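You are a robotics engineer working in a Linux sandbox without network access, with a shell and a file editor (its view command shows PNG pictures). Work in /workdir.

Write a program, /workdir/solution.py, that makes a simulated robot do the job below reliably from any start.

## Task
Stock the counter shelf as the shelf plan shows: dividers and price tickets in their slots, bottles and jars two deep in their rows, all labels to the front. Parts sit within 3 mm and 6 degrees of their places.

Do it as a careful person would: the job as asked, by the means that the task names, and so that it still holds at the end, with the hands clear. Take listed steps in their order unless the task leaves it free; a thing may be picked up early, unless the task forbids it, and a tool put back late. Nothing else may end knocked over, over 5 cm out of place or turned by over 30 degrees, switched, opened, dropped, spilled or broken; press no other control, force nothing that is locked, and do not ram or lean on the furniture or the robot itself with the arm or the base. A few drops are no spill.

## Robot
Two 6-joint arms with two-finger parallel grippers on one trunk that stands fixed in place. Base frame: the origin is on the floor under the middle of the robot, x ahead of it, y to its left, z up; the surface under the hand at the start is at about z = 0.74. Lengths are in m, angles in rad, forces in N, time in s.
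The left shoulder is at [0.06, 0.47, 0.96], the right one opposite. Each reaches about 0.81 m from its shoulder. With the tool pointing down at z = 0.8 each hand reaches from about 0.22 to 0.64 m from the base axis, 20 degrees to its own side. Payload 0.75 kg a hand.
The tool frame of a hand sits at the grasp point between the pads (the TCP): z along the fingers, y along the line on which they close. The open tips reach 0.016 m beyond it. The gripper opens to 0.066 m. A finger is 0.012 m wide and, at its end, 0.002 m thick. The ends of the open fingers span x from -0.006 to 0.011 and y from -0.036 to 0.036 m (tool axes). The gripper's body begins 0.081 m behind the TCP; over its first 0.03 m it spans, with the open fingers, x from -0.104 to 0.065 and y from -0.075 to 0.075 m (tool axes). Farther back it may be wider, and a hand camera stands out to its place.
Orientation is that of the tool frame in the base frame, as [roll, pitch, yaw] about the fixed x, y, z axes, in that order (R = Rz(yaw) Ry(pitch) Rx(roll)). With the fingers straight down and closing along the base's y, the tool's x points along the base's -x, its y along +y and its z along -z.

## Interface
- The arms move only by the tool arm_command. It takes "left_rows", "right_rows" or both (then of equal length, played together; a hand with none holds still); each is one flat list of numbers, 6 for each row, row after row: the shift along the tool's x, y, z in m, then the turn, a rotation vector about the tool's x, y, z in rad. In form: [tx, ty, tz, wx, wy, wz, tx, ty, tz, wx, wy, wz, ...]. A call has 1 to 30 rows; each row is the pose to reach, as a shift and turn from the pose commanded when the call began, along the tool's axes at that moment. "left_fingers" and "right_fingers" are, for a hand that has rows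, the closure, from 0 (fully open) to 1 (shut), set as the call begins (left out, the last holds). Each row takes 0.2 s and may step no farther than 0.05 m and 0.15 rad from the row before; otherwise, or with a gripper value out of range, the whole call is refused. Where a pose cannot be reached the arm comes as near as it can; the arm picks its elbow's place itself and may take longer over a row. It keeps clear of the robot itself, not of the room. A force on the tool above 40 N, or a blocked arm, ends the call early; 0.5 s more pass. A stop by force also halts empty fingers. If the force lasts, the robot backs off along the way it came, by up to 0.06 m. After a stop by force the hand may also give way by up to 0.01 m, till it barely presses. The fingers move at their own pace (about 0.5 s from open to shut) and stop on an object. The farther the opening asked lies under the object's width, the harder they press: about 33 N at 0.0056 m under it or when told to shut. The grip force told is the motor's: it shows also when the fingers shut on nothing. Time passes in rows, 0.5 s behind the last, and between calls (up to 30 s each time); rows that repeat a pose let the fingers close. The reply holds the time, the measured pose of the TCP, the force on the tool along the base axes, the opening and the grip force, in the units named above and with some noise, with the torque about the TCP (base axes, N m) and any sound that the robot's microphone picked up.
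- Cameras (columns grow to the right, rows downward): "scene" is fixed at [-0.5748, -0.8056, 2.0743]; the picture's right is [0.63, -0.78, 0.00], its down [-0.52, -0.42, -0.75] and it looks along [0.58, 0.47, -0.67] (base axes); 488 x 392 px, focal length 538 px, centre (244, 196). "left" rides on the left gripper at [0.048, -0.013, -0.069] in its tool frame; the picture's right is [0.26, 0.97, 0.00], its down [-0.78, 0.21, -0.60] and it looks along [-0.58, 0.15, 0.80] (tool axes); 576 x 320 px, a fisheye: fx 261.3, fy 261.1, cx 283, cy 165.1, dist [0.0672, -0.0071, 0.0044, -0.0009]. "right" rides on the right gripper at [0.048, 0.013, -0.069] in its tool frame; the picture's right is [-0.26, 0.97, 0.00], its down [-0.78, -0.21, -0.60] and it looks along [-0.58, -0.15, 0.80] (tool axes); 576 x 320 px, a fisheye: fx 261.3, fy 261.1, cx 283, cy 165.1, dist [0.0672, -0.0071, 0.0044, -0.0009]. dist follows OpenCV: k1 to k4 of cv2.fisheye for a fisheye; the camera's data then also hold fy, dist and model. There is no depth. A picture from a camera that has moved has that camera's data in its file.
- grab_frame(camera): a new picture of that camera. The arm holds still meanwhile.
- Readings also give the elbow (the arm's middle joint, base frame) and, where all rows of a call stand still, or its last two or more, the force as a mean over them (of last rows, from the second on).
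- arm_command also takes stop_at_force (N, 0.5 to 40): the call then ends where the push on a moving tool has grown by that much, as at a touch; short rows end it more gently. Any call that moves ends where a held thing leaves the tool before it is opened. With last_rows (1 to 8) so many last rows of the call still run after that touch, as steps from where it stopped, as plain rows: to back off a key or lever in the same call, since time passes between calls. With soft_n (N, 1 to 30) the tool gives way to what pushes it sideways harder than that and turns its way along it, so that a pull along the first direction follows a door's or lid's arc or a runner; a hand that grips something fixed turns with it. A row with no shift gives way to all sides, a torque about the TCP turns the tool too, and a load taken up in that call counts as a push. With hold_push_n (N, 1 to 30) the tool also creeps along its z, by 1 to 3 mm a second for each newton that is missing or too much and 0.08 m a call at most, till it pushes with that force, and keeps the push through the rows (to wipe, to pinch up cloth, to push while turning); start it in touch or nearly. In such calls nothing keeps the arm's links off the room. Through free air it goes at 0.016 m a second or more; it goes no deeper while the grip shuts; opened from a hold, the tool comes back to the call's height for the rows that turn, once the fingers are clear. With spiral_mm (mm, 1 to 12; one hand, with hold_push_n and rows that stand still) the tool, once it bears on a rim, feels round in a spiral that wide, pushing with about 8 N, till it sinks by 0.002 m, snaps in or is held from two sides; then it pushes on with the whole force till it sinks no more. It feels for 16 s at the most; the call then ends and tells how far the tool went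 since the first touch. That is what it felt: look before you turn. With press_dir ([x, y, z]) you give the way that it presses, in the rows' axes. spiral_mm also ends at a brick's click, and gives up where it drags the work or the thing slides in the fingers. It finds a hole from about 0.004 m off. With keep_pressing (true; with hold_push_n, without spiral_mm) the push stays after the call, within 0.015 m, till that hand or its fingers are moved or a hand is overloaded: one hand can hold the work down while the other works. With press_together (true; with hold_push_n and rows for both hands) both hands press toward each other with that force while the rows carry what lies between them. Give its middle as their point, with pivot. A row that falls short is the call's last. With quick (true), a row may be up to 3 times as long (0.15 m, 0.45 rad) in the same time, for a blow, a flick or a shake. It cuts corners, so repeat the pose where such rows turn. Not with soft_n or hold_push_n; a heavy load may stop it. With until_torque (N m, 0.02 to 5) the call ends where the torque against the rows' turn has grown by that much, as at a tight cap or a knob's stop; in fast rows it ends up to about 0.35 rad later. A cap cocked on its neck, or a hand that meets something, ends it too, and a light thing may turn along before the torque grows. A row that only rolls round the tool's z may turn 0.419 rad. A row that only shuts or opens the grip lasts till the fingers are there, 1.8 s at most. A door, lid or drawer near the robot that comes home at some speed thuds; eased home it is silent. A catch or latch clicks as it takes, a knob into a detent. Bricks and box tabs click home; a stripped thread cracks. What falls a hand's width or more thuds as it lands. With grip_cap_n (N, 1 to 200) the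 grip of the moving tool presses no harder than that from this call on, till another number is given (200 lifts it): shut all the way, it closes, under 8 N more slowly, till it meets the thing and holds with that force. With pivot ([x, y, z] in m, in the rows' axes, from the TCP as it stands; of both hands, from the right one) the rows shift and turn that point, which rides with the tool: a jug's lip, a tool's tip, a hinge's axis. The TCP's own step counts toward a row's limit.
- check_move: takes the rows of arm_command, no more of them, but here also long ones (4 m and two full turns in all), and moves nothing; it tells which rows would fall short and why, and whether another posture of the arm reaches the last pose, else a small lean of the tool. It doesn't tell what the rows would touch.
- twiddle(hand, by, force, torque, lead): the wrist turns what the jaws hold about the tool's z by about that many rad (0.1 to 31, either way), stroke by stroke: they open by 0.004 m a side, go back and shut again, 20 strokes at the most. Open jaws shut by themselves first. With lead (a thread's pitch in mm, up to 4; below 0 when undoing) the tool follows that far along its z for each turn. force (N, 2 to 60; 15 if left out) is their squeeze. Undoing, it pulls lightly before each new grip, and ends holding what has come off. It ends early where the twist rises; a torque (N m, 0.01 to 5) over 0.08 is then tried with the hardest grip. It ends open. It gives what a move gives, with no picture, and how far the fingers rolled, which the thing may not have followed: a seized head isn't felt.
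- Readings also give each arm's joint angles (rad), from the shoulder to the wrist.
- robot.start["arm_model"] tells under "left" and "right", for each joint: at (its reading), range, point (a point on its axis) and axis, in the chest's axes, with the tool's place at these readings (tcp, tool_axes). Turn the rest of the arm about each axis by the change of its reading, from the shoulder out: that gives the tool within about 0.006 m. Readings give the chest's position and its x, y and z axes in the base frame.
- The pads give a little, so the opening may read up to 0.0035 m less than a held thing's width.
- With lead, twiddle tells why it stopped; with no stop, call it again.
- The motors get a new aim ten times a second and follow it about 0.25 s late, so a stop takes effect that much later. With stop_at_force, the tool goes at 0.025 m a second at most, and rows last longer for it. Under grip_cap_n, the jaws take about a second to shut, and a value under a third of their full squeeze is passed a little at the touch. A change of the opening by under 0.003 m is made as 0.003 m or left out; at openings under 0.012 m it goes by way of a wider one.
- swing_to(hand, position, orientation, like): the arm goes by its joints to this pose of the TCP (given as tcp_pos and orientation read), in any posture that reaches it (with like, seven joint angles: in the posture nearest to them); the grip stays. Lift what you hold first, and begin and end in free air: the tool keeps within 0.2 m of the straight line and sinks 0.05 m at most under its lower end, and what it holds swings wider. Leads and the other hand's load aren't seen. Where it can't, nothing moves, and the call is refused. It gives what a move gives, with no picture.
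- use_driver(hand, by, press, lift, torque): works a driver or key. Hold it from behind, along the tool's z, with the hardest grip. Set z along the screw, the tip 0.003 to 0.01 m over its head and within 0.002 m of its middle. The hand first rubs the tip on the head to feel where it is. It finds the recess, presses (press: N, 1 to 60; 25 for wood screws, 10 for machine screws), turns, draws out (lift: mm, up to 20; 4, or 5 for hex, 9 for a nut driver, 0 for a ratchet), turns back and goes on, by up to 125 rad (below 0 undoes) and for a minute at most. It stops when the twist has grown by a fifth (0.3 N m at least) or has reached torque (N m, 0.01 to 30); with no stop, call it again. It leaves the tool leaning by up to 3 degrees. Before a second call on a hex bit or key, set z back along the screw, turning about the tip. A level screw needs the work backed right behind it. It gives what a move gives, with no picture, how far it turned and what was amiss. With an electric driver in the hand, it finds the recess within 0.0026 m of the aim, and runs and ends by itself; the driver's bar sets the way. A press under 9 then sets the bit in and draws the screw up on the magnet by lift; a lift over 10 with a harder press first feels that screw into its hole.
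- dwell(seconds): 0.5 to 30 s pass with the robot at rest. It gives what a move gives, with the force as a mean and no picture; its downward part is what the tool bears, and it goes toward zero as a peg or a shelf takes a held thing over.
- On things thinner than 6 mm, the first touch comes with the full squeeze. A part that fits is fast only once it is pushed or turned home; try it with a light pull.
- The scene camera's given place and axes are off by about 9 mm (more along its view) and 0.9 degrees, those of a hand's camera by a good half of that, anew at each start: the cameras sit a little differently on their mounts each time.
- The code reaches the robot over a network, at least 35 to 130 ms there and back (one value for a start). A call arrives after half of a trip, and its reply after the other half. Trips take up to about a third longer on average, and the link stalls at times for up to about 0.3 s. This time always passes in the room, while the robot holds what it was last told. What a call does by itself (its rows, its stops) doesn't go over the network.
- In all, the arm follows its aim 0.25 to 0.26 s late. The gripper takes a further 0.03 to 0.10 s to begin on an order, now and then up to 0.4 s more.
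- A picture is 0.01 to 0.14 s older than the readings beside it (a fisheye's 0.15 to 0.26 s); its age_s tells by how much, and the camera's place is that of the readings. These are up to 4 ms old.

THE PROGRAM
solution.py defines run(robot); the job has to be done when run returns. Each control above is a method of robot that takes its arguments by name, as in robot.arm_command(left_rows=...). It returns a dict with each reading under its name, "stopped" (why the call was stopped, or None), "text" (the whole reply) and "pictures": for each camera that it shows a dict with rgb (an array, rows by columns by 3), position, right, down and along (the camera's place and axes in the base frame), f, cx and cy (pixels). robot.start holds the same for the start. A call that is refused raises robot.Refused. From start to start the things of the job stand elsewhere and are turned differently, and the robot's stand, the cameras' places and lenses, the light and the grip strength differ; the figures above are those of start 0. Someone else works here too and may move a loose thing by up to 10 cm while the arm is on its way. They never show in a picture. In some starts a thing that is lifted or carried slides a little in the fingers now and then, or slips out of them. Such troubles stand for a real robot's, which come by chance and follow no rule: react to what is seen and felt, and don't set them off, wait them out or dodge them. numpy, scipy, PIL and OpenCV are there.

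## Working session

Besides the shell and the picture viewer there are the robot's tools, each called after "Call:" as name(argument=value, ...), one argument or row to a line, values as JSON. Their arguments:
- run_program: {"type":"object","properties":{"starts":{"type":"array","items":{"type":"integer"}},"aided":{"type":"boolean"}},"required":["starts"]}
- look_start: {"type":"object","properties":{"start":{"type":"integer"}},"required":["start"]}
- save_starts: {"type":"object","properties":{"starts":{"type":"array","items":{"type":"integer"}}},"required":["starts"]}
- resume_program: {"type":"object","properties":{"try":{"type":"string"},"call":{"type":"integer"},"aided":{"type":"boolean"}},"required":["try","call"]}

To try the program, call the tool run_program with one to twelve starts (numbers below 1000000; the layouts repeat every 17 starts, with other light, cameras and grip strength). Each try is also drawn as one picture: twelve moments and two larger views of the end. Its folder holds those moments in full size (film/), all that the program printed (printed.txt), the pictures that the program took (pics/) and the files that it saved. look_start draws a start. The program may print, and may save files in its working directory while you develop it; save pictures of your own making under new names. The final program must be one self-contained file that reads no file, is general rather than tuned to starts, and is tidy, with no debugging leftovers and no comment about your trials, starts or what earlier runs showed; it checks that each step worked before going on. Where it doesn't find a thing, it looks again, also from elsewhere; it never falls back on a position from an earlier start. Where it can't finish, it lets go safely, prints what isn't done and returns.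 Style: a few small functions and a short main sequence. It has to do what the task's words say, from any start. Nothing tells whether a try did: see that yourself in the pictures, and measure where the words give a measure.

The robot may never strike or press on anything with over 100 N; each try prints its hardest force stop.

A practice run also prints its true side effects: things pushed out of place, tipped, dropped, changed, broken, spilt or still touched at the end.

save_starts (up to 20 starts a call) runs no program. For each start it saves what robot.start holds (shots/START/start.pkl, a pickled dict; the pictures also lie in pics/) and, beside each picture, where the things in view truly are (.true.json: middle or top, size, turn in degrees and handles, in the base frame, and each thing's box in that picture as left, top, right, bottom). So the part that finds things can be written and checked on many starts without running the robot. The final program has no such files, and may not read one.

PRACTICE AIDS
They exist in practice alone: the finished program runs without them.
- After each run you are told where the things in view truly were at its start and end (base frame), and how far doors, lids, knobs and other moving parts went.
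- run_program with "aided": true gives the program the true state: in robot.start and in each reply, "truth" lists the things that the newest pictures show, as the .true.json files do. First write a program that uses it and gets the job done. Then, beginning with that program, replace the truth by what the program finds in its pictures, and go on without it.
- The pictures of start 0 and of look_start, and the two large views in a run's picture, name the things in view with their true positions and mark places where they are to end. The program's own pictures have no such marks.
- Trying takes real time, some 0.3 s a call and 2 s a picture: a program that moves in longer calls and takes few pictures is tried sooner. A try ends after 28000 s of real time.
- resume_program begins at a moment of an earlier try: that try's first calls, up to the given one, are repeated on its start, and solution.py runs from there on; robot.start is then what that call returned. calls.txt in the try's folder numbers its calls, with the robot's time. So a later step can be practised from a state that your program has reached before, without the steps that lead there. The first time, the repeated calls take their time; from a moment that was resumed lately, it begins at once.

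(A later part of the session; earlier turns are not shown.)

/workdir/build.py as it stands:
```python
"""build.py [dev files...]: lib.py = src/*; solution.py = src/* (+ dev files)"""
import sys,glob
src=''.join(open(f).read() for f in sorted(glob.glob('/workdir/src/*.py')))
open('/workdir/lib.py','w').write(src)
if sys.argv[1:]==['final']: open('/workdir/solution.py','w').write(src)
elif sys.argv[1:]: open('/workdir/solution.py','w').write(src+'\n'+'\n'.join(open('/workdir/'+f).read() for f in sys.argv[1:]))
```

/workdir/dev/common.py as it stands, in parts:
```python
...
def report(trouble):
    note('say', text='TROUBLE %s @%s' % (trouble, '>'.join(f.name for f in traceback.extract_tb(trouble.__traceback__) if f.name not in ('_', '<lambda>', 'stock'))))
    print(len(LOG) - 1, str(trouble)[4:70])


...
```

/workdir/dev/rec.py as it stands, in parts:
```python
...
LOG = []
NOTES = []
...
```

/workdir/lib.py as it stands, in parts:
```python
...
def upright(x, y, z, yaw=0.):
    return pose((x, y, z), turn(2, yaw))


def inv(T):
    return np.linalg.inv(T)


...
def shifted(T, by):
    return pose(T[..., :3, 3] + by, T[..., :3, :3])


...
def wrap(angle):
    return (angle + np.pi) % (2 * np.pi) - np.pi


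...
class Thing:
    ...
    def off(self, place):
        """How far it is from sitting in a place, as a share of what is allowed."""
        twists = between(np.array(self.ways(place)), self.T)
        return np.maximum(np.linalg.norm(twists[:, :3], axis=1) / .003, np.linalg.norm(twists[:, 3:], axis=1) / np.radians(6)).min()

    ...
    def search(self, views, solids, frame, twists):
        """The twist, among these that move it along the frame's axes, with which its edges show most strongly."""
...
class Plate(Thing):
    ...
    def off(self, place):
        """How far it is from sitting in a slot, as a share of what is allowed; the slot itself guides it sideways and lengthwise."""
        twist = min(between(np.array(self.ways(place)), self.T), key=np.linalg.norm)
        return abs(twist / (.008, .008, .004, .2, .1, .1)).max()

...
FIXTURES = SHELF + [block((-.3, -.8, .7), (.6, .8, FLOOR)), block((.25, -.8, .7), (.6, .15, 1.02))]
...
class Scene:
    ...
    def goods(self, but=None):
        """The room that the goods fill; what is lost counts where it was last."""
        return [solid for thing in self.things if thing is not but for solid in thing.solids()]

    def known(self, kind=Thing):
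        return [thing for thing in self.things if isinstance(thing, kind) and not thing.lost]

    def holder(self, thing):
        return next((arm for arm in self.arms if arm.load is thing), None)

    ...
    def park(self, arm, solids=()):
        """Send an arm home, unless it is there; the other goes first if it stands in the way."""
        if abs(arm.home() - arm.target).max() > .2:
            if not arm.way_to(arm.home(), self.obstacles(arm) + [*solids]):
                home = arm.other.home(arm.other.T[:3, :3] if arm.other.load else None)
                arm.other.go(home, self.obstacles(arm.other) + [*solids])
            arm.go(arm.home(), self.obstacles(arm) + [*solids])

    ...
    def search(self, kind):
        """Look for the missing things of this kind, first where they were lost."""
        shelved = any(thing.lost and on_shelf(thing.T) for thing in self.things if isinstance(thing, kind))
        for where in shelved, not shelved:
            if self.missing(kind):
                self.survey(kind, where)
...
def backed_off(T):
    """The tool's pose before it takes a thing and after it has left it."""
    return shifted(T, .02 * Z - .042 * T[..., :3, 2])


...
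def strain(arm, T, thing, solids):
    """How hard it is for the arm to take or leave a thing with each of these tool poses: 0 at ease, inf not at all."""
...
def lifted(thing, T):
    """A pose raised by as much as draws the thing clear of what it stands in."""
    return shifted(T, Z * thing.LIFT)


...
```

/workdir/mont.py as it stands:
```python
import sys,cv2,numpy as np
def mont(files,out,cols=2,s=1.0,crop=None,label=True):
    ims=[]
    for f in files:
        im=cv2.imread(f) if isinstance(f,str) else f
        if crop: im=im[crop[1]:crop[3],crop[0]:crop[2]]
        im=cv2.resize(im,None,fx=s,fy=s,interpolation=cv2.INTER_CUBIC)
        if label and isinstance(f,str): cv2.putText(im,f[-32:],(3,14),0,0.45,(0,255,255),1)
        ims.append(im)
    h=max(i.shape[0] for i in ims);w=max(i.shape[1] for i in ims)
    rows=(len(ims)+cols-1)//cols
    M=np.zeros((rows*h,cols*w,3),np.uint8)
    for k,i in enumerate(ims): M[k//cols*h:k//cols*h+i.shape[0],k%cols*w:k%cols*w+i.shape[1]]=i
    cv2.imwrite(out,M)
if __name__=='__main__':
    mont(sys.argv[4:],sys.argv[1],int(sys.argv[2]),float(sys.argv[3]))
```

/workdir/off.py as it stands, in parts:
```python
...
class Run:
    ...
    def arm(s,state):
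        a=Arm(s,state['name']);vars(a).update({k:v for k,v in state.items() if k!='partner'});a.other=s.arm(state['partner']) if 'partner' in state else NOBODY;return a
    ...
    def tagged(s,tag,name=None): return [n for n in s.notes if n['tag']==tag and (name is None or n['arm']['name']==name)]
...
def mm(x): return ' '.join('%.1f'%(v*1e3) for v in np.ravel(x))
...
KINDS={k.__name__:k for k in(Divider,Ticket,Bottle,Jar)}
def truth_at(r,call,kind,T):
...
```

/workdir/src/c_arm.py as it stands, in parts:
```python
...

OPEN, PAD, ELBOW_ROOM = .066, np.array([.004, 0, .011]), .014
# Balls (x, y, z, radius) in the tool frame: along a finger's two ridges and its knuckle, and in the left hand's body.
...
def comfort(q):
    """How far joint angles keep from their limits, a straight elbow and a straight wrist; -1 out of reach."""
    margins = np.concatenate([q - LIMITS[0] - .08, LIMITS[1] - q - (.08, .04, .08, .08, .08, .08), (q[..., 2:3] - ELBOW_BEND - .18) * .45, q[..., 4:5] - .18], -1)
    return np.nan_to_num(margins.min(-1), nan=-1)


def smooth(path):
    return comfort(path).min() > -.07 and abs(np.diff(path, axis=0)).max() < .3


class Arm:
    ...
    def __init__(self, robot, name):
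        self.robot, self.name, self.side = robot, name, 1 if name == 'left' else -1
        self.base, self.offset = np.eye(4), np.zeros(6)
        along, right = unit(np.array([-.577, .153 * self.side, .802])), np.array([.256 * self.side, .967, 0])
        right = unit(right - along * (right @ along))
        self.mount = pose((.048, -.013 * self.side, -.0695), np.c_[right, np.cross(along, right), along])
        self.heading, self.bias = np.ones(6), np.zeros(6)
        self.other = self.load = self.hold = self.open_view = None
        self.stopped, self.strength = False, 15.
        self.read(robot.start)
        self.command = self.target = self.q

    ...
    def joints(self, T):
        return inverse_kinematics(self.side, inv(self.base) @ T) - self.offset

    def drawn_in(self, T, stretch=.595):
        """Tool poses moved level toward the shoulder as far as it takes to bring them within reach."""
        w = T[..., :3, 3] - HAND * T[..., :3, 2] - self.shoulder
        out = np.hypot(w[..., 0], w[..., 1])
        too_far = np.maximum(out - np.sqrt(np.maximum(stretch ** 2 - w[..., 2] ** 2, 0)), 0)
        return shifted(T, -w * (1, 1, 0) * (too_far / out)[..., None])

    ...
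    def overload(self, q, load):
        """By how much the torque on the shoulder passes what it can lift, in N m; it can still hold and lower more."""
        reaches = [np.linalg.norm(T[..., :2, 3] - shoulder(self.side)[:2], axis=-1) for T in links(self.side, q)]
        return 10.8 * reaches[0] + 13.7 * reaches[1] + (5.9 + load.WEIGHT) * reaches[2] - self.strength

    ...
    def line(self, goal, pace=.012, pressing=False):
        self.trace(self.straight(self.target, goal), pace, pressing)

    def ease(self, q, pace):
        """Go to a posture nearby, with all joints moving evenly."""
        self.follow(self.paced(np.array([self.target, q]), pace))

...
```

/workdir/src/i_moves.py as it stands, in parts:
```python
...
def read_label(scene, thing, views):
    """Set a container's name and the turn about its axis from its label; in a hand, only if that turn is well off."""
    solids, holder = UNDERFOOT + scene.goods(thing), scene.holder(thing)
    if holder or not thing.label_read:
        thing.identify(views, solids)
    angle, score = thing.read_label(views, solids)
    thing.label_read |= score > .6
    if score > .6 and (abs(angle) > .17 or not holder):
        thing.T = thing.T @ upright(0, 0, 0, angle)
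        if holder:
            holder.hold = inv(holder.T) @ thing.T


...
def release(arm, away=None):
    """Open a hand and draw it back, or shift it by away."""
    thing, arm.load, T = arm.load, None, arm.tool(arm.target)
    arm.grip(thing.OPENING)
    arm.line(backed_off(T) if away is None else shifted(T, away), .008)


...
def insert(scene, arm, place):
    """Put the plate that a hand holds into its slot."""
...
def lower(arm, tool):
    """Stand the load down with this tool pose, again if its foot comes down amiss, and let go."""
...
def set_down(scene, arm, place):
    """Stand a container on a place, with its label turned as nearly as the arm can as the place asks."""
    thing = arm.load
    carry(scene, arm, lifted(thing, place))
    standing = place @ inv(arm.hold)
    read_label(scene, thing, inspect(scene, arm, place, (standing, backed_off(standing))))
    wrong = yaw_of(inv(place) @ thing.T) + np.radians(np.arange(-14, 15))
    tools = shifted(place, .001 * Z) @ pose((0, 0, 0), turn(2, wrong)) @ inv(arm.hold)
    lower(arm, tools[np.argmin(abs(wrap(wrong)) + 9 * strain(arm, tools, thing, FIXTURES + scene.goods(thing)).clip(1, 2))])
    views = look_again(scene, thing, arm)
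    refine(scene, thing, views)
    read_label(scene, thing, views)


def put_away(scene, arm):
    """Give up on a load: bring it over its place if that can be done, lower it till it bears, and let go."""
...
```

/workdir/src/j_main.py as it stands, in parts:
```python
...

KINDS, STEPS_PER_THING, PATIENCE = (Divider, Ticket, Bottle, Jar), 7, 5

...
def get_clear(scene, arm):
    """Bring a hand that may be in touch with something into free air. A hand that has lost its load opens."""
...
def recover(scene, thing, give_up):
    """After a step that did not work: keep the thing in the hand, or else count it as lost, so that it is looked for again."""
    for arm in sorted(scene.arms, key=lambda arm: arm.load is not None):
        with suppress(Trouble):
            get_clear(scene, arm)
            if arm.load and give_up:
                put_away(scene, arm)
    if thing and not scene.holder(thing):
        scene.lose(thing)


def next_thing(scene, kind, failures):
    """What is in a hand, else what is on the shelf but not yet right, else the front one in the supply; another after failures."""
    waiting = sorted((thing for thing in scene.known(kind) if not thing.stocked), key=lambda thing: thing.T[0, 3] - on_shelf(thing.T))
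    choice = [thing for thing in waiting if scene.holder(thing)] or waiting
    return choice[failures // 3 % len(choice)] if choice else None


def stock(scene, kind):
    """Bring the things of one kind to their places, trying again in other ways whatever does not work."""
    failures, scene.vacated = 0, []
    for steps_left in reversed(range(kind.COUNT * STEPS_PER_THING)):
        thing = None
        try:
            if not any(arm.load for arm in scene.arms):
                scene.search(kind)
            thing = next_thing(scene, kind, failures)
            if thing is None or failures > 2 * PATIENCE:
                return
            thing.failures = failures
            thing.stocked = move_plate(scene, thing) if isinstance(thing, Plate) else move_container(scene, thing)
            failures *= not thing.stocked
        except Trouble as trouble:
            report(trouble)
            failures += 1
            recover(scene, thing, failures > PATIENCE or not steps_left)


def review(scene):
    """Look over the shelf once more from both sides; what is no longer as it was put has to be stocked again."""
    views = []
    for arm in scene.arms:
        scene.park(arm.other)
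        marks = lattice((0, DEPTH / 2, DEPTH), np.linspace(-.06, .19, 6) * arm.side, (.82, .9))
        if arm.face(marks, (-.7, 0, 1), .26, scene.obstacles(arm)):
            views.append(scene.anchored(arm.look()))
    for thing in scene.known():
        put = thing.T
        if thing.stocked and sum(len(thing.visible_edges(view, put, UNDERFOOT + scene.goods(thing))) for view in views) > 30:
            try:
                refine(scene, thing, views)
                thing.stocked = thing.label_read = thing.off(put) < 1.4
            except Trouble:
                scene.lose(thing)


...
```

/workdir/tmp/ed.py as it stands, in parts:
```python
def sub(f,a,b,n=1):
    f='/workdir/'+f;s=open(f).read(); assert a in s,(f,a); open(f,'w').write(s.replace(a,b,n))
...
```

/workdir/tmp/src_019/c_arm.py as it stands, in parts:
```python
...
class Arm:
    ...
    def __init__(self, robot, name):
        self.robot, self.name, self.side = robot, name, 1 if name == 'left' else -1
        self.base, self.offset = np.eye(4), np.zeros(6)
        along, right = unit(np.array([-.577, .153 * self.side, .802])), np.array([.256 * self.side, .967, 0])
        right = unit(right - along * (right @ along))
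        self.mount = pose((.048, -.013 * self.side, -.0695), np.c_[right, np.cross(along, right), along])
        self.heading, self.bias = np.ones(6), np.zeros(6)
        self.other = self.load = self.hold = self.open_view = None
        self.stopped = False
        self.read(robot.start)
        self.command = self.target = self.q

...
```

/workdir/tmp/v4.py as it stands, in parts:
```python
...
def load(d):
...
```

```bash
cd /workdir && export OMP_NUM_THREADS=1 OPENBLAS_NUM_THREADS=1; cat > tmp/e1.py <<'EOF'
import sys;sys.path.insert(0,'tmp')
from ed import *
sub('src/c_arm.py',"self.stopped, self.strength = False, 15.","self.stopped = False")
sub('src/c_arm.py',"* reaches[2] - self.strength","* reaches[2] - SHOULDER_TORQUE")
sub('src/c_arm.py',"OPEN, PAD, ELBOW_ROOM = .066, np.array([.004, 0, .011]), .014","OPEN, PAD, ELBOW_ROOM, SHOULDER_TORQUE = .066, np.array([.004, 0, .011]), .014, 15")
sub('src/i_moves.py',"""    lower(arm, tools[np.argmin(abs(wrap(wrong)) + 9 * strain(arm, tools, thing, FIXTURES + scene.goods(thing)).clip(1, 2))])
""","""    leans = arm.joints(np.array([tools, lifted(thing, tools)]))[..., 1].min(0)
    unfit = (strain(arm, tools, thing, FIXTURES + scene.goods(thing)) > 1) | (arm.overload(arm.q, thing) > 0) & (leans < arm.target[1] - .01)
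    lower(arm, tools[np.argmin(abs(wrap(wrong)) + unfit * (9 + abs(np.arange(-14, 15))))])
""")
EOF
python3 tmp/e1.py && python3 build.py; python3 tl.py 019_start64 378 432; cat tmp/u1.py; python3 tmp/u1.py 019_start64 422 430; python3 tl.py 019_start67 364 390;  python3 tmp/u1.py 019_start67 380 387
```

```text
 => 378 False 0.3 1.3 36.3/-0.0 -0.2 0.0
   378 * TROUBLE the herb ticket does not go into its slot @move_plate>insert
== 379 Ticket herb 11.1 -80.3 857.1
   383 inspect 0.93 d 3.5 0.0 0.4/-0.0 11.2 -0.0 | err -0.1 0.7 0.0 -0.1
   385 settle r True 1 -0.1 -1.8 0.5
   393 * slide r False 10
   398 inspect 0.91 d 3.4 -0.0 0.8/-0.0 11.4 -0.0 | err -0.1 1.1 0.9 -0.1
   400 settle r True 1 -0.3 0.1 0.6
   407 * slide r False 9
   412 inspect 0.86 d 2.7 0.0 0.4/-0.0 9.5 0.0 | err 0.2 1.0 0.7 0.3
   415 settle r True 2 0.3 1.6 -0.9
   423 * slide r True 11
   424 insert 0.88 d 2.1 -0.0 0.3/-0.0 3.9 0.0 | err -0.2 0.4 0.3 -0.1
 => 425 False 3.6 1.2 3.2/-0.5 4.9 -0.1
   425 * TROUBLE the right arm does not reach that far @move_plate>insert>release>line
   428 * TROUBLE the left arm has stopped: out of reach @search>survey>park>go>follow>send
   431 * TROUBLE the left arm has stopped: out of reach @search>survey>park>go>follow>send
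import sys;sys.path.insert(0,'/workdir')
from off import *
r=Run(sys.argv[1]);a,b=map(int,sys.argv[2:4])
F={n['call']:n for n in r.tagged('follow')}
for i in range(a,min(b+1,len(r.log))):
    nm,args,rep=r.log[i]
    if nm=='grab_frame': continue
    h='left' if 'left_rows' in args or args.get('hand')=='left' else 'right'
    t=rep.get('text','');t=' | '.join(l for l in t.split('\n') if not any(l.startswith(k) for k in('left_','right_','time','chest')))
    print(i,nm[:3],h[0],len(args.get(h+'_rows',[]))//6,np.delete(rep.get(h+'_joint angles',np.zeros(7)),2),'cmd',F[i]['command'] if i in F else '',rep.get(h+'_force'),t[:330])
422 arm r 4 [ 0.857  1.058  0.792 -0.408  1.773 -0.691] cmd [ 0.8518  1.0431  0.7967 -0.408   1.7617 -0.6863] [-8.0, -7.4, 2.8] right joints allow a turn about the tool's z of: [3.665, -2.269]
423 arm r 25 [ 0.876  1.215  0.538 -0.483  1.962 -0.745] cmd [ 0.884   1.2275  0.5159 -0.5     1.9624 -0.7379] [-12.5, -17.3, 10.3] right joints allow a turn about the tool's z of: [3.665, -2.269]
425 arm r 2 [ 0.881  1.215  0.539 -0.476  1.979 -0.744] cmd  [-11.8, -7.9, 7.8] right joints allow a turn about the tool's z of: [3.665, -2.269]
426 arm r 2 [ 0.887  1.213  0.538 -0.469  2.002 -0.731] cmd  [-15.1, -10.7, 6.9] right joints allow a turn about the tool's z of: [3.665, -2.269]
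427 arm r 9 [ 0.908  1.244  0.347 -0.522  2.126 -0.805] cmd [ 0.9138  1.2309  0.3446 -0.5255  2.124  -0.8027] [-4.7, -5.5, 1.0] right joints allow a turn about the tool's z of: [3.84, -2.269]
428 arm l 28 [ 1.504  1.124  0.627 -1.107  1.433  0.03 ] cmd  [0.5, -12.6, -1.7] left hand out of reach, approached as far as the arm can: row 1 (row 1: the arm would meet the other arm; short by 0.014 m and 0.017 rad) | left joints allow a turn about the tool's z of: [0.349, 0.0]
429 arm l 2 [ 1.504  1.122  0.628 -1.107  1.433  0.03 ] cmd  [0.6, -11.1, -1.8] left joints allow a turn about the tool's z of: [0.349, 0.0]
430 arm l 8 [ 1.504  1.122  0.628 -1.107  1.431  0.03 ] cmd  [1.4, -12.2, -1.7] left hand out of reach, approached as far as the arm can: row 1 (row 1: the arm would meet the other arm; short by 0.038 m and 0.052 rad) | left joints allow a turn about the tool's z of: [0.349, 0.0]
 => 364 False 0.6 -0.1 39.0/0.5 -0.6 -0.2
   364 * TROUBLE the coriander ticket does not go into its slot @move_plate>insert
== 365 Ticket coriander 9.7 119.4 857.9
   370 inspect 0.83 d -1.5 -0.0 2.7/0.0 -6.5 0.0 | err 0.6 -0.7 0.7 -0.2
   372 settle l True 1 -0.4 0.4 -0.1
   381 * slide l True 11
   382 insert 0.92 d -3.3 0.0 0.8/0.0 -4.5 0.0 | err 1.6 -0.3 -0.8 -0.4
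 => 383 False -3.9 1.6 2.1/0.4 -5.2 -0.4
   383 * TROUBLE the left arm does not reach that far @move_plate>insert>release>line
   386 * TROUBLE the left arm finds no clear way @search>survey>park>go
   387 * TROUBLE the left arm finds no clear way @search>survey>park>go
   388 * TROUBLE the left arm finds no clear way @search>survey>park>go
   389 * TROUBLE the left arm finds no clear way @search>survey>park>go
   390 * TROUBLE the left arm finds no clear way @search>survey>park>go
380 arm l 30 [ 0.883  1.182  0.436 -0.229  1.759  2.431] cmd  [-6.4, 8.2, 4.5] left joints allow a turn about the tool's z of: [5.411, -0.524]
381 arm l 4 [ 0.887  1.196  0.412 -0.236  1.773  2.429] cmd [ 0.8911  1.2079  0.3768 -0.2397  1.7902  2.4322] [-5.6, 7.1, 5.1] left joints allow a turn about the tool's z of: [5.411, -0.524]
383 arm l 2 [ 0.888  1.211  0.4   -0.237  1.778  2.429] cmd  [-5.6, 7.2, 0.6] left joints allow a turn about the tool's z of: [5.411, -0.524]
384 arm l 2 [ 0.89   1.203  0.419 -0.237  1.77   2.435] cmd  [-0.6, -0.2, 1.5] left joints allow a turn about the tool's z of: [5.411, -0.524]
385 arm l 9 [ 0.902  1.122  0.372 -0.239  1.89   2.426] cmd [ 0.9034  1.0817  0.3375 -0.2418  1.9103  2.4219] [1.7, -0.3, -2.3] left joints allow a turn about the tool's z of: [5.411, -0.524]
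386 arm r 26 [ 0.007 -0.604  2.107 -0.044  1.67   0.002] cmd [-0.002  -0.6214  2.1081 -0.041   1.6718 -0.0064] [4.0, 0.5, 2.1] right joints allow a turn about the tool's z of: [2.967, -2.967]
387 arm r 3 [ 0.007 -0.604  2.107 -0.044  1.67   0.002] cmd [-0.002  -0.6214  2.1081 -0.041   1.6718 -0.0064] [3.7, 1.1, 1.8] right joints allow a turn about the tool's z of: [2.967, -2.967]
```

```bash
cd /workdir && export OMP_NUM_THREADS=1 OPENBLAS_NUM_THREADS=1; python3 - <<'EOF'
import pickle,glob,re
s=pickle.load(open('shots/0/start.pkl','rb'))
for h in 'left','right':
    m=s['arm_model'][h]
    print([j['range'] for j in m['joints']] if 'joints' in m else m)
from off import *
for d in sorted(glob.glob('/workdir/runs/01[789]*')):
    r=Run(d);o=[(i,re.search(r'\(row \d+: ([^;]*)',l[2]['text']).group(1)[:40]) for i,l in enumerate(r.log) if 'out of reach' in l[2].get('text','')]
    if o: print(d[-11:],len(o),o[:3])
EOF
```

```text
{'at': [0.67789, 0.28519, 0.0, 1.40813, -0.00052, 1.46049, 0.67719], 'range': [[-3.05433, 3.05433], [-1.81514, 1.22173], [0.0, 0.0], [0.03491, 3.10669], [-3.05433, 3.05433], [-1.8326, 2.19911], [-3.05433, 3.05433]], 'point': [[0.06, 0.47, -0.048], [0.06, 0.47, 0.0], [0.06, 0.47, 0.0], [0.1702, 0.3812, 0.2711], [0.3249, 0.2568, 0.2467], [0.4022, 0.1945, 0.2345], [0.4012, 0.1954, 0.1298]], 'axis': [[0.0, 0.0, -1.0], [0.6271, 0.7789, 0.0], [0.0, 0.0, 0.0], [0.6271, 0.7789, 0.0], [-0.7731, 0.6224, 0.1221], [0.6271, 0.7789, 0.0004], [0.0092, -0.0079, 0.9999]], 'slides': [False, False, False, False, False, False, False], 'tcp': [0.4004, 0.1961, 0.0348], 'tool_axes': [[-1.0, -0.0001, 0.0084], [-0.0001, 1.0, 0.0079], [-0.0084, 0.0079, -0.9999]]}
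{'at': [0.90268, 0.28239, 0.0, 1.41407, 0.00122, 1.45927, 0.90059], 'range': [[-3.05433, 3.05433], [-1.81514, 1.22173], [0.0, 0.0], [0.03491, 3.10669], [-3.05433, 3.05433], [-1.8326, 2.19911], [-3.05433, 3.05433]], 'point': [[0.06, -0.47, -0.048], [0.06, -0.47, 0.0], [0.06, -0.47, 0.0], [0.1472, -0.3595, 0.2715], [0.2701, -0.2037, 0.2465], [0.3316, -0.1258, 0.234], [0.3306, -0.1269, 0.1292]], 'axis': [[0.0, 0.0, 1.0], [-0.785, 0.6195, 0.0], [0.0, 0.0, 0.0], [-0.785, 0.6195, 0.0], [0.6146, 0.7789, -0.1252], [-0.7849, 0.6196, 0.0013], [-0.0097, -0.0102, -0.9999]], 'slides': [False, False, False, False, False, False, False], 'tcp': [0.3297, -0.1279, 0.0342], 'tool_axes': [[-1.0, -0.0011, 0.0089], [-0.0012, 0.9999, -0.0102], [-0.0089, -0.0102, -0.9999]]}
/017_start0 1 [(236, 'the arm would meet the other arm')]
017_start13 1 [(234, 'the arm would meet the other arm')]
019_start64 188 [(428, 'the arm would meet the other arm'), (430, 'the arm would meet the other arm'), (431, 'the arm would meet the other arm')]
```

```bash
cd /workdir && export OMP_NUM_THREADS=1 OPENBLAS_NUM_THREADS=1; cat > tmp/r1.py <<'EOF'
"review results"
import sys;sys.path.insert(0,'/workdir')
from off import *
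for d in sorted(glob.glob('/workdir/runs/'+sys.argv[1])):
    r=Run(d);o=[]
    for n in r.tagged('refine'):
        if n['why']=='review':
            t=KINDS[n['kind']](n['after']);off=t.off(n['before'])
            o.append('%s%.0f/%.1f%s'%(n['kind'][0],n['share']*10,off,'!' if n['share']<.45 or off>1.4 else ''))
    print(d.split('start')[1],[n['call'] for n in r.tagged('look') if n['why']=='review'],' '.join(o))
EOF
python3 tmp/r1.py '01[89]*'
```

```text
34 [] 
37 [] 
38 [] 
42 [] 
44 [] 
47 [] 
52 [634, 637] D5/0.8 D6/0.2 D6/0.2 D5/0.7 T8/0.3 T8/0.4 T9/0.2 T9/0.3 B7/0.7 B8/0.8 B9/0.6 B8/0.7 J9/0.4 J7/0.3 J8/0.4 J8/0.3 J8/0.3 J7/0.1
53 [662, 665] D5/0.2 D6/0.2 D7/0.3 D6/0.1 T8/0.2 T9/0.1 J9/0.1 J9/0.4 J8/0.4 J8/0.7 J8/0.2 J9/0.2
55 [986, 989] D6/0.5 D6/0.8 D5/0.1 D5/0.2 T8/0.1 T9/0.6 T9/0.1 J9/0.5 J8/0.6 J8/3.4! J8/0.2
56 [645, 648] D6/0.3 D6/0.2 D5/0.6 D5/0.4 T8/0.1 T7/0.1 T9/0.9 T9/0.1 B8/0.4 B9/0.4 B9/0.1 B9/0.2 J8/0.2 J7/0.4 J7/0.2 J7/0.2 J7/0.1 J7/0.4
58 [884, 887] D6/0.3 D4/0.0! D6/0.2 D3/0.0! T8/0.0 T9/0.4 T8/0.1 B9/0.3 B8/0.1 B8/2.3! J7/0.2 J8/0.2 J7/0.1 J7/0.5 J6/0.3 J6/0.1 T8/0.1
59 [851, 854] D7/0.1 D7/0.2 D6/0.2 D5/0.7 T8/0.3 T8/0.1 T9/0.2 B9/0.3 B7/0.3 B8/0.4 B9/0.3 J7/0.3 J8/0.2 J7/0.5 J7/0.1 J9/0.2 T9/0.4
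61 [590, 594] D5/0.2 D6/0.2 D5/0.9 D5/0.5 T9/0.1 T8/0.2 T8/0.2 T8/0.3 B8/0.3 B8/0.5
62 [1608, 1611] D7/0.3 D5/0.2 D4/0.0! D5/0.2 T9/0.2 T8/0.1 T9/0.1 B8/0.8 B7/0.8 B8/0.7 J8/0.6 J7/0.6 T8/0.2 B8/0.3 J8/0.7 J7/0.6 J7/0.7
63 [594, 597] D5/0.3 D5/0.1 D6/0.1 D4/0.0! T9/0.3 T8/0.2 J8/0.4 J7/0.2 J8/0.6 J8/0.6 J7/0.3 J6/0.2
64 [] 
65 [756, 759] D6/0.4 D6/0.1 D6/0.1 D5/0.5 T8/0.5 T9/0.2 T9/0.3 T8/0.4 B8/0.4 B8/0.1 B9/0.4 J8/0.4 J7/0.6 J9/0.6 J8/0.5 J8/0.8 J8/0.2
67 [] 
```

```bash
cd /workdir && export OMP_NUM_THREADS=1 OPENBLAS_NUM_THREADS=1; cat > tmp/e1.py <<'EOF'
import sys;sys.path.insert(0,'tmp')
from ed import *
sub('src/c_arm.py',"""    return comfort(path).min() > -.07 and abs(np.diff(path, axis=0)).max() < .3""","""    ease = comfort(path)
    return ease.min() > min(-.07, ease[0] - .05) and abs(np.diff(path, axis=0)).max() < .3""")
sub('src/i_moves.py',"arm.line(backed_off(T) if away is None else shifted(T, away), .008)","arm.line(arm.drawn_in(backed_off(T) if away is None else shifted(T, away), .604), .008)")
sub('src/j_main.py',"""                put_away(scene, arm)
""","""                put_away(scene, arm)
    for arm in scene.arms * 2:
        if not arm.load:
            with suppress(Trouble):
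                get_clear(scene, arm)
                scene.park(arm)
""")
sub('src/j_main.py',"(Divider, Ticket, Bottle, Jar), 7, 5","(Divider, Ticket, Bottle, Jar), 7, 3")
sub('src/j_main.py',"failures // 3 % len","failures // 2 % len")
sub('src/j_main.py',"            if not any(arm.load for arm in scene.arms):\n","            if not any(arm.load for arm in scene.arms) and (failures or not next_thing(scene, kind, 0)):\n")
sub('src/j_main.py',"    for thing in scene.known():\n        put","    for thing in scene.known((Ticket, Container)):\n        put")
EOF
python3 tmp/e1.py && python3 build.py; python3 - <<'EOF'
from off import *
import re
for d in sorted(glob.glob('/workdir/runs/01[789]*')):
    r=Run(d);o=[(i,l[2]['stopped'][:110]) for i,l in enumerate(r.log) if l[2].get('stopped') and not re.search('blocked|force on',l[2]['stopped'])]
    if o: print(d[-11:],len(o),o[:3])
EOF
python3 tl.py 019_start53 470 500;python3 tl.py 019_start62 1262 1277; python3 tl.py 019_start62 1385 1398; ls runs/019_start62; grep -v '^[0-9]' runs/019_start62/printed.txt | head
```

```text
018_start37 1 [(436, 'stopped in row 11 (left hand): the held thing left the tool; the commanded pose is now the measured one')]
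018_start38 1 [(401, 'stopped in row 9 (left hand): the held thing left the tool; the commanded pose is now the measured one')]
019_start53 1 [(496, 'stopped in row 8 (right hand): the held thing left the tool; the commanded pose is now the measured one')]
019_start62 2 [(1275, 'stopped in row 13 (right hand): the held thing left the tool; the commanded pose is now the measured one'), (1396, 'stopped in row 6 (right hand): the held thing left the tool; the commanded pose is now the measured one')]
   473 inspect 0.73 d 0.0 0.0 0.0/0.0 -0.0 0.0 | err -0.5 -0.1 1.0 -1.0
   473 label tandoori 1 0.68
   479 settle r True 4 -0.1 -0.0 0.9
   484 set_down 0.85 d -0.9 -0.8 1.2/-0.0 -0.0 -0.0 | err -0.2 0.9 1.2 -0.8
   484 label tandoori 151 0.62
 => 484 False -0.9 -0.2 1.2/-0.0 0.0 151.2
== 484 Jar tandoori 124.8 0.9 859.2
   484 * pick r tilt 40 heading -4 cam under
   489 take 0.86 d -0.6 0.5 -0.3/0.0 -0.0 -0.0 | err -0.9 0.6 0.9 150.2
   494 settle r True 4 0.2 -0.9 1.0
 => 496 False -0.4 0.6 34.1/0.3 -0.3 151.2
   496 * TROUBLE the right arm has stopped: stopped in row 8 (right hand): the held thing left the tool; the commanded pose is now the measured one @move_container>pick>rise>line>follow>send
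   1262 sort Jar 3 ['tan']
== 1262 Jar cheese 48.9 -321.2 834.0
   1265 look_clo 0.67 d 0.2 -0.3 0.2/0.0 0.0 -0.0 | err 1.0 -0.5 2.2 66.0
   1265 label cheese -66 0.90
   1265 * pick r tilt 40 heading 64 cam over
   1269 take 0.94 d -0.1 0.6 0.2/0.0 0.0 0.0 | err 1.5 -0.2 2.4 -0.0
   1273 settle r True 3 0.6 0.4 -2.0
 => 1275 False 160.2 -4.8 39.3/0.4 0.5 23.8
   1275 * TROUBLE the right arm has stopped: stopped in row 13 (right hand): the held thing left the tool; the commanded pose is now the measured one @move_container>pick>rise>line>follow>send
   1386 sort Jar 3 ['tan']
== 1386 Jar tandoori 130.9 -344.6 833.5
   1389 look_clo 0.85 d 0.5 -0.3 0.6/-0.0 0.0 0.0 | err 6.4 -186.9 -23.8 93.0
   1389 label tandoori -151 0.92
   1389 * pick r tilt 60 heading -51 cam under
   1392 take 0.85 d 0.2 0.9 -0.9/-0.0 0.0 -0.0 | err 6.6 -187.8 -24.7 -58.0
   1394 settle r True 1 0.3 0.9 -1.7
 => 1396 False 346.2 8.8 9.0/0.7 -0.2 -60.7
   1396 * TROUBLE the right arm has stopped: stopped in row 6 (right hand): the held thing left the tool; the commanded pose is now the measured one @move_container>pick>rise>line>follow>send
calls.txt
film
film.png
log.pkl
pics
printed.txt
solution.py
STOP 937 stopped in row 5 (left hand): the arm was blocked; the commanded pose is now the measured 
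STOP 940 stopped in row 4 (left hand): the arm was blocked; the commanded pose is now the measured 
STOP 1007 stopped in row 4 (left hand): the arm was blocked; the commanded pose is now the measured 
STOP 1010 stopped in row 4 (left hand): the arm was blocked; the commanded pose is now the measured 
STOP 1013 stopped in row 4 (left hand): the arm was blocked; the commanded pose is now the measured 
STOP 1014 stopped in row 9 (left hand): the arm was blocked; the commanded pose is now the measured 
STOP 1015 stopped in row 5 (left hand): the arm was blocked; the commanded pose is now the measured 
STOP 1016 stopped in row 11 (left hand): the arm was blocked; the commanded pose is now the measured
STOP 1017 stopped in row 7 (left hand): the arm was blocked; the commanded pose is now the measured 
STOP 1020 stopped in row 5 (left hand): the arm was blocked; the commanded pose is now the measured 
```

```bash
cd /workdir && export OMP_NUM_THREADS=1 OPENBLAS_NUM_THREADS=1; cat > tmp/d1.py <<'EOF'
"slip-outs"
import sys;sys.path.insert(0,'/workdir')
from off import *
for d in sorted(glob.glob('/workdir/runs/'+sys.argv[1])):
    r=Run(d)
    for i,l in enumerate(r.log):
        if 'left the tool' in (l[2].get('stopped') or ''):
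            h='left' if 'left_rows' in l[1] else 'right';p=np.array(l[2][h+'_tcp_pos']);p0=np.array(r.log[i-1][2][h+'_tcp_pos'])
            print(d[-11:],i,h,'t',l[2]['time'],'moved',mm(p-p0),'open',r.log[i-1][2][h+'_opening'],l[2][h+'_opening'],'force',r.log[i-1][2][h+'_finger_force'],[x for x in l[2]['text'].split('\n') if 'sound' in x])
            last=None
            for j in range(i-12,min(i+14,len(r.log))):
                T=r.log[j][2].get('truth')
                if T and r.log[j][0]=='grab_frame':
                    t=min(T,key=lambda t:np.linalg.norm(np.array(t['centre'])[:2]-p0[:2]))
                    s=str({k:v for k,v in t.items() if k not in('box','size')})
                    if s!=last: print('    ',j,s[:150])
                    last=s
EOF
python3 tmp/d1.py '01[89]*'
```

```text
018_start37 436 left t 913.6 moved 0.6 1.3 58.7 open 0.0283 0.0 force 33.6 []
     427 {'name': 'coriander sauce bottle', 'centre': [0.554, 0.152, 0.868], 'yaw': -89.0, 'tilt': 0, 'foot_top_z': [0.77, 0.966]}
     442 {'name': 'coriander sauce bottle', 'centre': [0.556, 0.154, 0.868], 'yaw': -88.0, 'tilt': 0, 'foot_top_z': [0.77, 0.966]}
018_start38 401 left t 955.9 moved 4.6 12.5 -94.3 open 0.0289 0.0 force 29.9 []
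     392 {'name': 'shelf divider', 'centre': [0.57, -0.085, 0.788], 'yaw': 180.0, 'tilt': 0, 'foot_top_z': [0.756, 0.82]}
019_start53 496 right t 1184.3 moved 1.6 1.3 33.1 open 0.0511 0.0 force 29.0 []
     484 {'name': 'tandoori dip jar', 'centre': [0.555, -0.125, 0.814], 'yaw': -89.0, 'tilt': 0, 'foot_top_z': [0.77, 0.858]}
     502 {'name': 'tandoori dip jar', 'centre': [0.557, -0.127, 0.814], 'yaw': -86.0, 'tilt': 0, 'foot_top_z': [0.77, 0.858]}
019_start62 1275 right t 3113.1 moved 1.3 -0.2 61.7 open 0.0511 0.0 force 20.0 []
     1265 {'name': 'cheese dip jar', 'centre': [0.578, -0.296, 0.788], 'yaw': -66.0, 'tilt': 0, 'foot_top_z': [0.744, 0.832]}
     1281 {'name': 'cheese dip jar', 'centre': [0.574, -0.29, 0.788], 'yaw': -70.0, 'tilt': 0, 'foot_top_z': [0.744, 0.832]}
019_start62 1396 right t 3429.1 moved 1.2 -1.2 33.6 open 0.0509 0.0 force 20.0 []
     1386 {'name': 'cheese dip jar', 'centre': [0.655, -0.133, 0.814], 'yaw': -93.0, 'tilt': 0, 'foot_top_z': [0.77, 0.858]}
```

```bash
cd /workdir && export OMP_NUM_THREADS=1 OPENBLAS_NUM_THREADS=1; cat > tmp/l1.py <<'EOF'
"label readings against truth"
import sys;sys.path.insert(0,'/workdir')
from off import *
import collections
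G=collections.defaultdict(list)
for d in sorted(glob.glob('/workdir/runs/'+sys.argv[1])):
    r=Run(d);why=None
    for n in r.notes:
        if n['tag']=='refine': why=n['why']
        if n['tag']=='label':
            tr=truth_at(r,n['call'],n['kind'],n['T']@upright(0,0,0,n['angle']))
            if tr and np.linalg.norm(tr[0])<.012:
                G[n['kind'],why].append((n['score'],tr[1]))
                if abs(tr[1])>5 or not tr[2]['name'].startswith(n['name']): print(d[-7:],n['call'],n['kind'],n['name'],tr[2]['name'][:4],why,'score %.2f angle %.0f err %.0f'%(n['score'],np.degrees(n['angle']),tr[1]))
for k,v in G.items():
    v=np.array(v);ok=abs(v[:,1])<8;print(k,len(v),'scores',np.percentile(v[ok,0],[0,5,25,50]).round(2),'err mean %.1f sd %.1f max %.1f'%(v[ok,1].mean(),v[ok,1].std(),abs(v[ok,1]).max()))
EOF
python3 tmp/l1.py '01[89]*'
```

```text
start37 840 Jar herb herb set_down score 0.46 angle -102 err -103
start37 856 Jar cheese chee inspect score 0.61 angle -8 err -8
start37 871 Jar cheese chee set_down score 0.25 angle 171 err 161
start37 952 Jar cheese chee set_down score 0.34 angle -29 err -29
start37 1021 Jar cheese chee set_down score 0.42 angle 64 err 64
start38 735 Bottle coriander cori inspect score 0.87 angle 6 err 6
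start38 978 Jar herb herb inspect score 0.61 angle -8 err -8
start38 995 Jar herb herb set_down score 0.39 angle -116 err -123
start42 585 Bottle coriander cori set_down score 0.64 angle 132 err 131
start42 833 Jar herb herb set_down score 0.30 angle -31 err -34
start42 863 Jar herb herb set_down score 0.35 angle -18 err -20
start42 894 Jar herb herb set_down score 0.37 angle 44 err 42
start44 423 Bottle coriander cori inspect score 0.45 angle -10 err 31
start52 555 Jar herb herb set_down score 0.51 angle 158 err 158
start52 583 Jar cheese chee set_down score 0.46 angle 79 err 80
start53 427 Jar herb herb set_down score 0.52 angle 153 err 154
start53 484 Jar tandoori tand set_down score 0.62 angle 151 err 150
start53 529 Jar tandoori tand set_down score 0.61 angle -82 err -81
start55 716 Jar cheese chee set_down score 0.00 angle -180 err -180
start55 1318 Jar tandoori herb look_closely score 0.00 angle -180 err 171
start55 1320 Jar tandoori herb look_closely score 0.00 angle -180 err 171
start55 1322 Jar herb herb look_closely score 0.00 angle -180 err 171
start55 1354 Jar tandoori herb look_closely score 0.00 angle -180 err -100
start55 1356 Jar tandoori herb look_closely score 0.00 angle -180 err -100
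start55 1359 Jar tandoori herb look_closely score 0.09 angle -178 err -98
start55 1386 Jar tandoori herb look_closely score 0.00 angle -180 err -100
start55 1388 Jar tandoori herb look_closely score 0.00 angle -180 err -100
start55 1390 Jar tandoori herb look_closely score 0.00 angle -180 err -100
start55 1424 Jar tandoori herb look_closely score 0.00 angle -180 err -100
start55 1426 Jar tandoori herb look_closely score 0.00 angle -180 err -100
start55 1429 Jar tandoori herb look_closely score 0.09 angle 60 err 140
start55 1461 Jar tandoori herb look_closely score 0.00 angle -180 err -100
start55 1463 Jar tandoori herb look_closely score 0.00 angle -180 err -100
start55 1466 Jar tandoori herb look_closely score 0.13 angle 56 err 136
start55 1498 Jar tandoori herb look_closely score 0.00 angle -180 err -100
start55 1500 Jar tandoori herb look_closely score 0.00 angle -180 err -100
start55 1503 Jar tandoori herb look_closely score 0.08 angle 60 err 140
start55 1530 Jar tandoori herb look_closely score 0.00 angle -180 err -100
start55 1532 Jar tandoori herb look_closely score 0.00 angle -180 err -100
start55 1534 Jar tandoori herb look_closely score 0.00 angle -180 err -100
start55 1566 Jar tandoori herb look_closely score 0.00 angle -180 err -100
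start55 1568 Jar tandoori herb look_closely score 0.00 angle -180 err -100
start55 1570 Jar tandoori herb look_closely score 0.00 angle -180 err -100
start55 1597 Jar tandoori herb look_closely score 0.00 angle -180 err -100
start55 1599 Jar tandoori herb look_closely score 0.00 angle -180 err -100
start55 1601 Jar tandoori herb look_closely score 0.00 angle -180 err -100
start55 1628 Jar tandoori herb look_closely score 0.00 angle -180 err -100
start55 1630 Jar tandoori herb look_closely score 0.00 angle -180 err -100
start55 1633 Jar tandoori herb look_closely score 0.11 angle -174 err -94
start55 1660 Jar tandoori herb look_closely score 0.00 angle -180 err -100
start55 1662 Jar tandoori herb look_closely score 0.00 angle -180 err -100
start55 1665 Jar tandoori herb look_closely score 0.14 angle 160 err -120
start56 438 Bottle coriander cori inspect score 0.85 angle -1 err -5
start56 565 Jar cheese chee set_down score 0.51 angle 82 err 82
start58 638 Jar tandoori tand inspect score 0.49 angle 54 err 55
start58 665 Jar tandoori tand set_down score 0.41 angle 161 err 162
start58 756 Jar herb herb set_down score 0.33 angle -69 err -69
start58 786 Jar herb herb set_down score 0.42 angle 28 err 28
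start58 954 Bottle coriander cori inspect score 0.96 angle -5 err -5
start59 723 Jar herb herb set_down score 0.48 angle -101 err -102
start61 763 Jar herb herb set_down score 0.54 angle -102 err -101
start61 814 Jar cheese chee set_down score 0.45 angle 82 err 82
start62 1476 Jar cheese chee set_down score 0.12 angle 158 err 159
start62 1479 Jar tandoori tand look_closely score 0.15 angle 146 err -123
start63 444 Jar herb herb set_down score 0.33 angle -103 err -103
start63 471 Jar herb herb set_down score 0.44 angle -110 err -110
start63 503 Jar cheese chee set_down score 0.49 angle -128 err -127
start63 530 Jar cheese chee set_down score 0.26 angle -115 err -114
start63 1017 Bottle coriander cori set_down score 0.70 angle -4 err -6
start65 525 Bottle coriander cori inspect score 0.41 angle -54 err -54
start65 533 Bottle coriander cori set_down score 0.63 angle -9 err -9
('Bottle', 'look_closely') 69 scores [0.9  0.91 0.94 0.94] err mean -0.4 sd 1.0 max 3.0
('Bottle', 'inspect') 87 scores [0.61 0.82 0.89 0.91] err mean -1.0 sd 2.0 max 5.8
('Bottle', 'set_down') 84 scores [0.5  0.74 0.79 0.83] err mean -1.3 sd 1.2 max 5.9
('Jar', 'look_closely') 144 scores [0.26 0.28 0.86 0.9 ] err mean 0.2 sd 0.5 max 1.0
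('Jar', 'inspect') 75 scores [0.32 0.59 0.76 0.82] err mean -0.4 sd 2.1 max 7.8
('Jar', 'set_down') 73 scores [0.33 0.37 0.55 0.7 ] err mean 0.5 sd 1.3 max 3.9
```

```bash
cd /workdir && export OMP_NUM_THREADS=1 OPENBLAS_NUM_THREADS=1; cat > tmp/e1.py <<'EOF'
import sys;sys.path.insert(0,'tmp')
from ed import *
sub('src/i_moves.py',"""    thing.label_read |= score > .6
    if score > .6 and (abs(angle) > .17 or not holder):
        thing.T = thing.T @ upright(0, 0, 0, angle)
        if holder:
            holder.hold = inv(holder.T) @ thing.T
""","""    if score > .72:
        thing.label_read = True
        if abs(angle) > .17 or not holder:
            thing.T = thing.T @ upright(0, 0, 0, angle)
            if holder:
                holder.hold = inv(holder.T) @ thing.T
""")
sub('dev/full.py',"x","x") if 0 else None
sub('dev/common.py',"    print(len(LOG) - 1, str(trouble)[4:70])","    if len([n for n in NOTES if n['tag'] == 'say' and n['text'].startswith('TROUBLE')]) < 4: print(len(LOG) - 1, str(trouble)[4:60])")
EOF
python3 tmp/e1.py; python3 build.py; cd tmp; (python3 fake2.py 0 1 2 3 4 5 6 7 8 > f1.txt 2>&1 &) ; timeout 570 python3 fake2.py 9 10 11 12 13 14 15 16 > f2.txt 2>&1; sleep 45; cat f1.txt f2.txt | sed 's/<[^>]*>//g'
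```

```text
L 0: lllrlr rlrr l5ul4ul8ol8ol3u r4ur4ur4ur3ur4ur4u 18 18 rows 3898 39s tilt 1
L 1: llllr llrr l4ul4ul4ul4o r4or6ur4ur4ur4ur4u 18 18 rows 3555 37s tilt 1
L 2: llrlrlr rrrr l6ul7o(1.8)l8ol8o(0.9)l7o(2.7)l7o r4ur3ur3ur4or4ur4u 18 18 rows 4499 37s tilt 1
L 3: llllr lrll l4ul4ul4ul4u r5ur6ur4or4ur4ur5u 18 18 rows 3422 34s tilt 1
L 4: llrlrlr rrrr l4ul9ol8ol8ol5ol5o r4ur4ur4ur4ur4ur4u 18 18 rows 4048 38s tilt 1
L 5: llll llrl l4ul4ul4ul4u r5or5ur4ur5or4ur4u 18 18 rows 3396 37s tilt 1
L 6: lllrlr rlrr l4ul4ul4ul4u r4ur5or4ur4ur4ur4u 18 18 rows 3723 39s tilt 1
L 7: llrlrlr rrlr l6ul8ol8o(1.2)l8ol8u(2.3)l4u r5or4ur4ur3ur4ur3o 18 18 rows 4177 42s tilt 1
L 9: llll lrll l4ul4ul4ul8o r5or6ur5or4ur4or5u 18 18 rows 3438 33s tilt 1
L 10: llrllrlr lrlrll l8o(1.3)l7o(1.1)l8ol7o(3.2)l8o(1.1)l8o(2.9)l4ul5u r7ur5or7ur5ur4ur5u 18 18 rows 5252 44s tilt 0
L 11: lllrlr llrlr l6ul8ol8u(1.6)l5ul7o(2.0)l5u(0.3) r7ur5or7ur5or4ur5u 18 18 rows 4291 32s tilt 0
L 12: lllrlr rlrr l6ul6ol8ol8ol4u r5ur6ur4ur4ur4ur4u 18 18 rows 3774 36s tilt 1
L 13: lllrlr rlrr l5ul5ol8ol8ol4u r4ur4ur4or3ur4ur4u 18 18 rows 3769 37s tilt 1
L 14: lllrlr rrlr l5ul4ul8ol8ol4u r4ur4ur3ur4or4ur4u 18 18 rows 3954 40s tilt 1
L 15: llllr lrll l4ul4ul4ul4u r5ur6ur4ur4ur4ur4u 18 18 rows 3358 36s tilt 1
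L 16: lllrlr rrlr l8ol5ul5o r4ur4ur3ur4or5o 16 16 rows 3528 30s tilt 1
```

```bash
cd /workdir && python3 build.py dev/rec.py dev/common.py dev/full.py && cp -r src tmp/src_021 && cat dev/full.py
```

```text
_run = run


@recorded
def run(robot):
    try:
        _run(robot)
    finally:
        print(' '.join(n['kind'][0] + '-+'[int(n['stocked'])] for n in NOTES if n['tag'] == 'moved'))
        robot.grab_frame(camera='scene')
```

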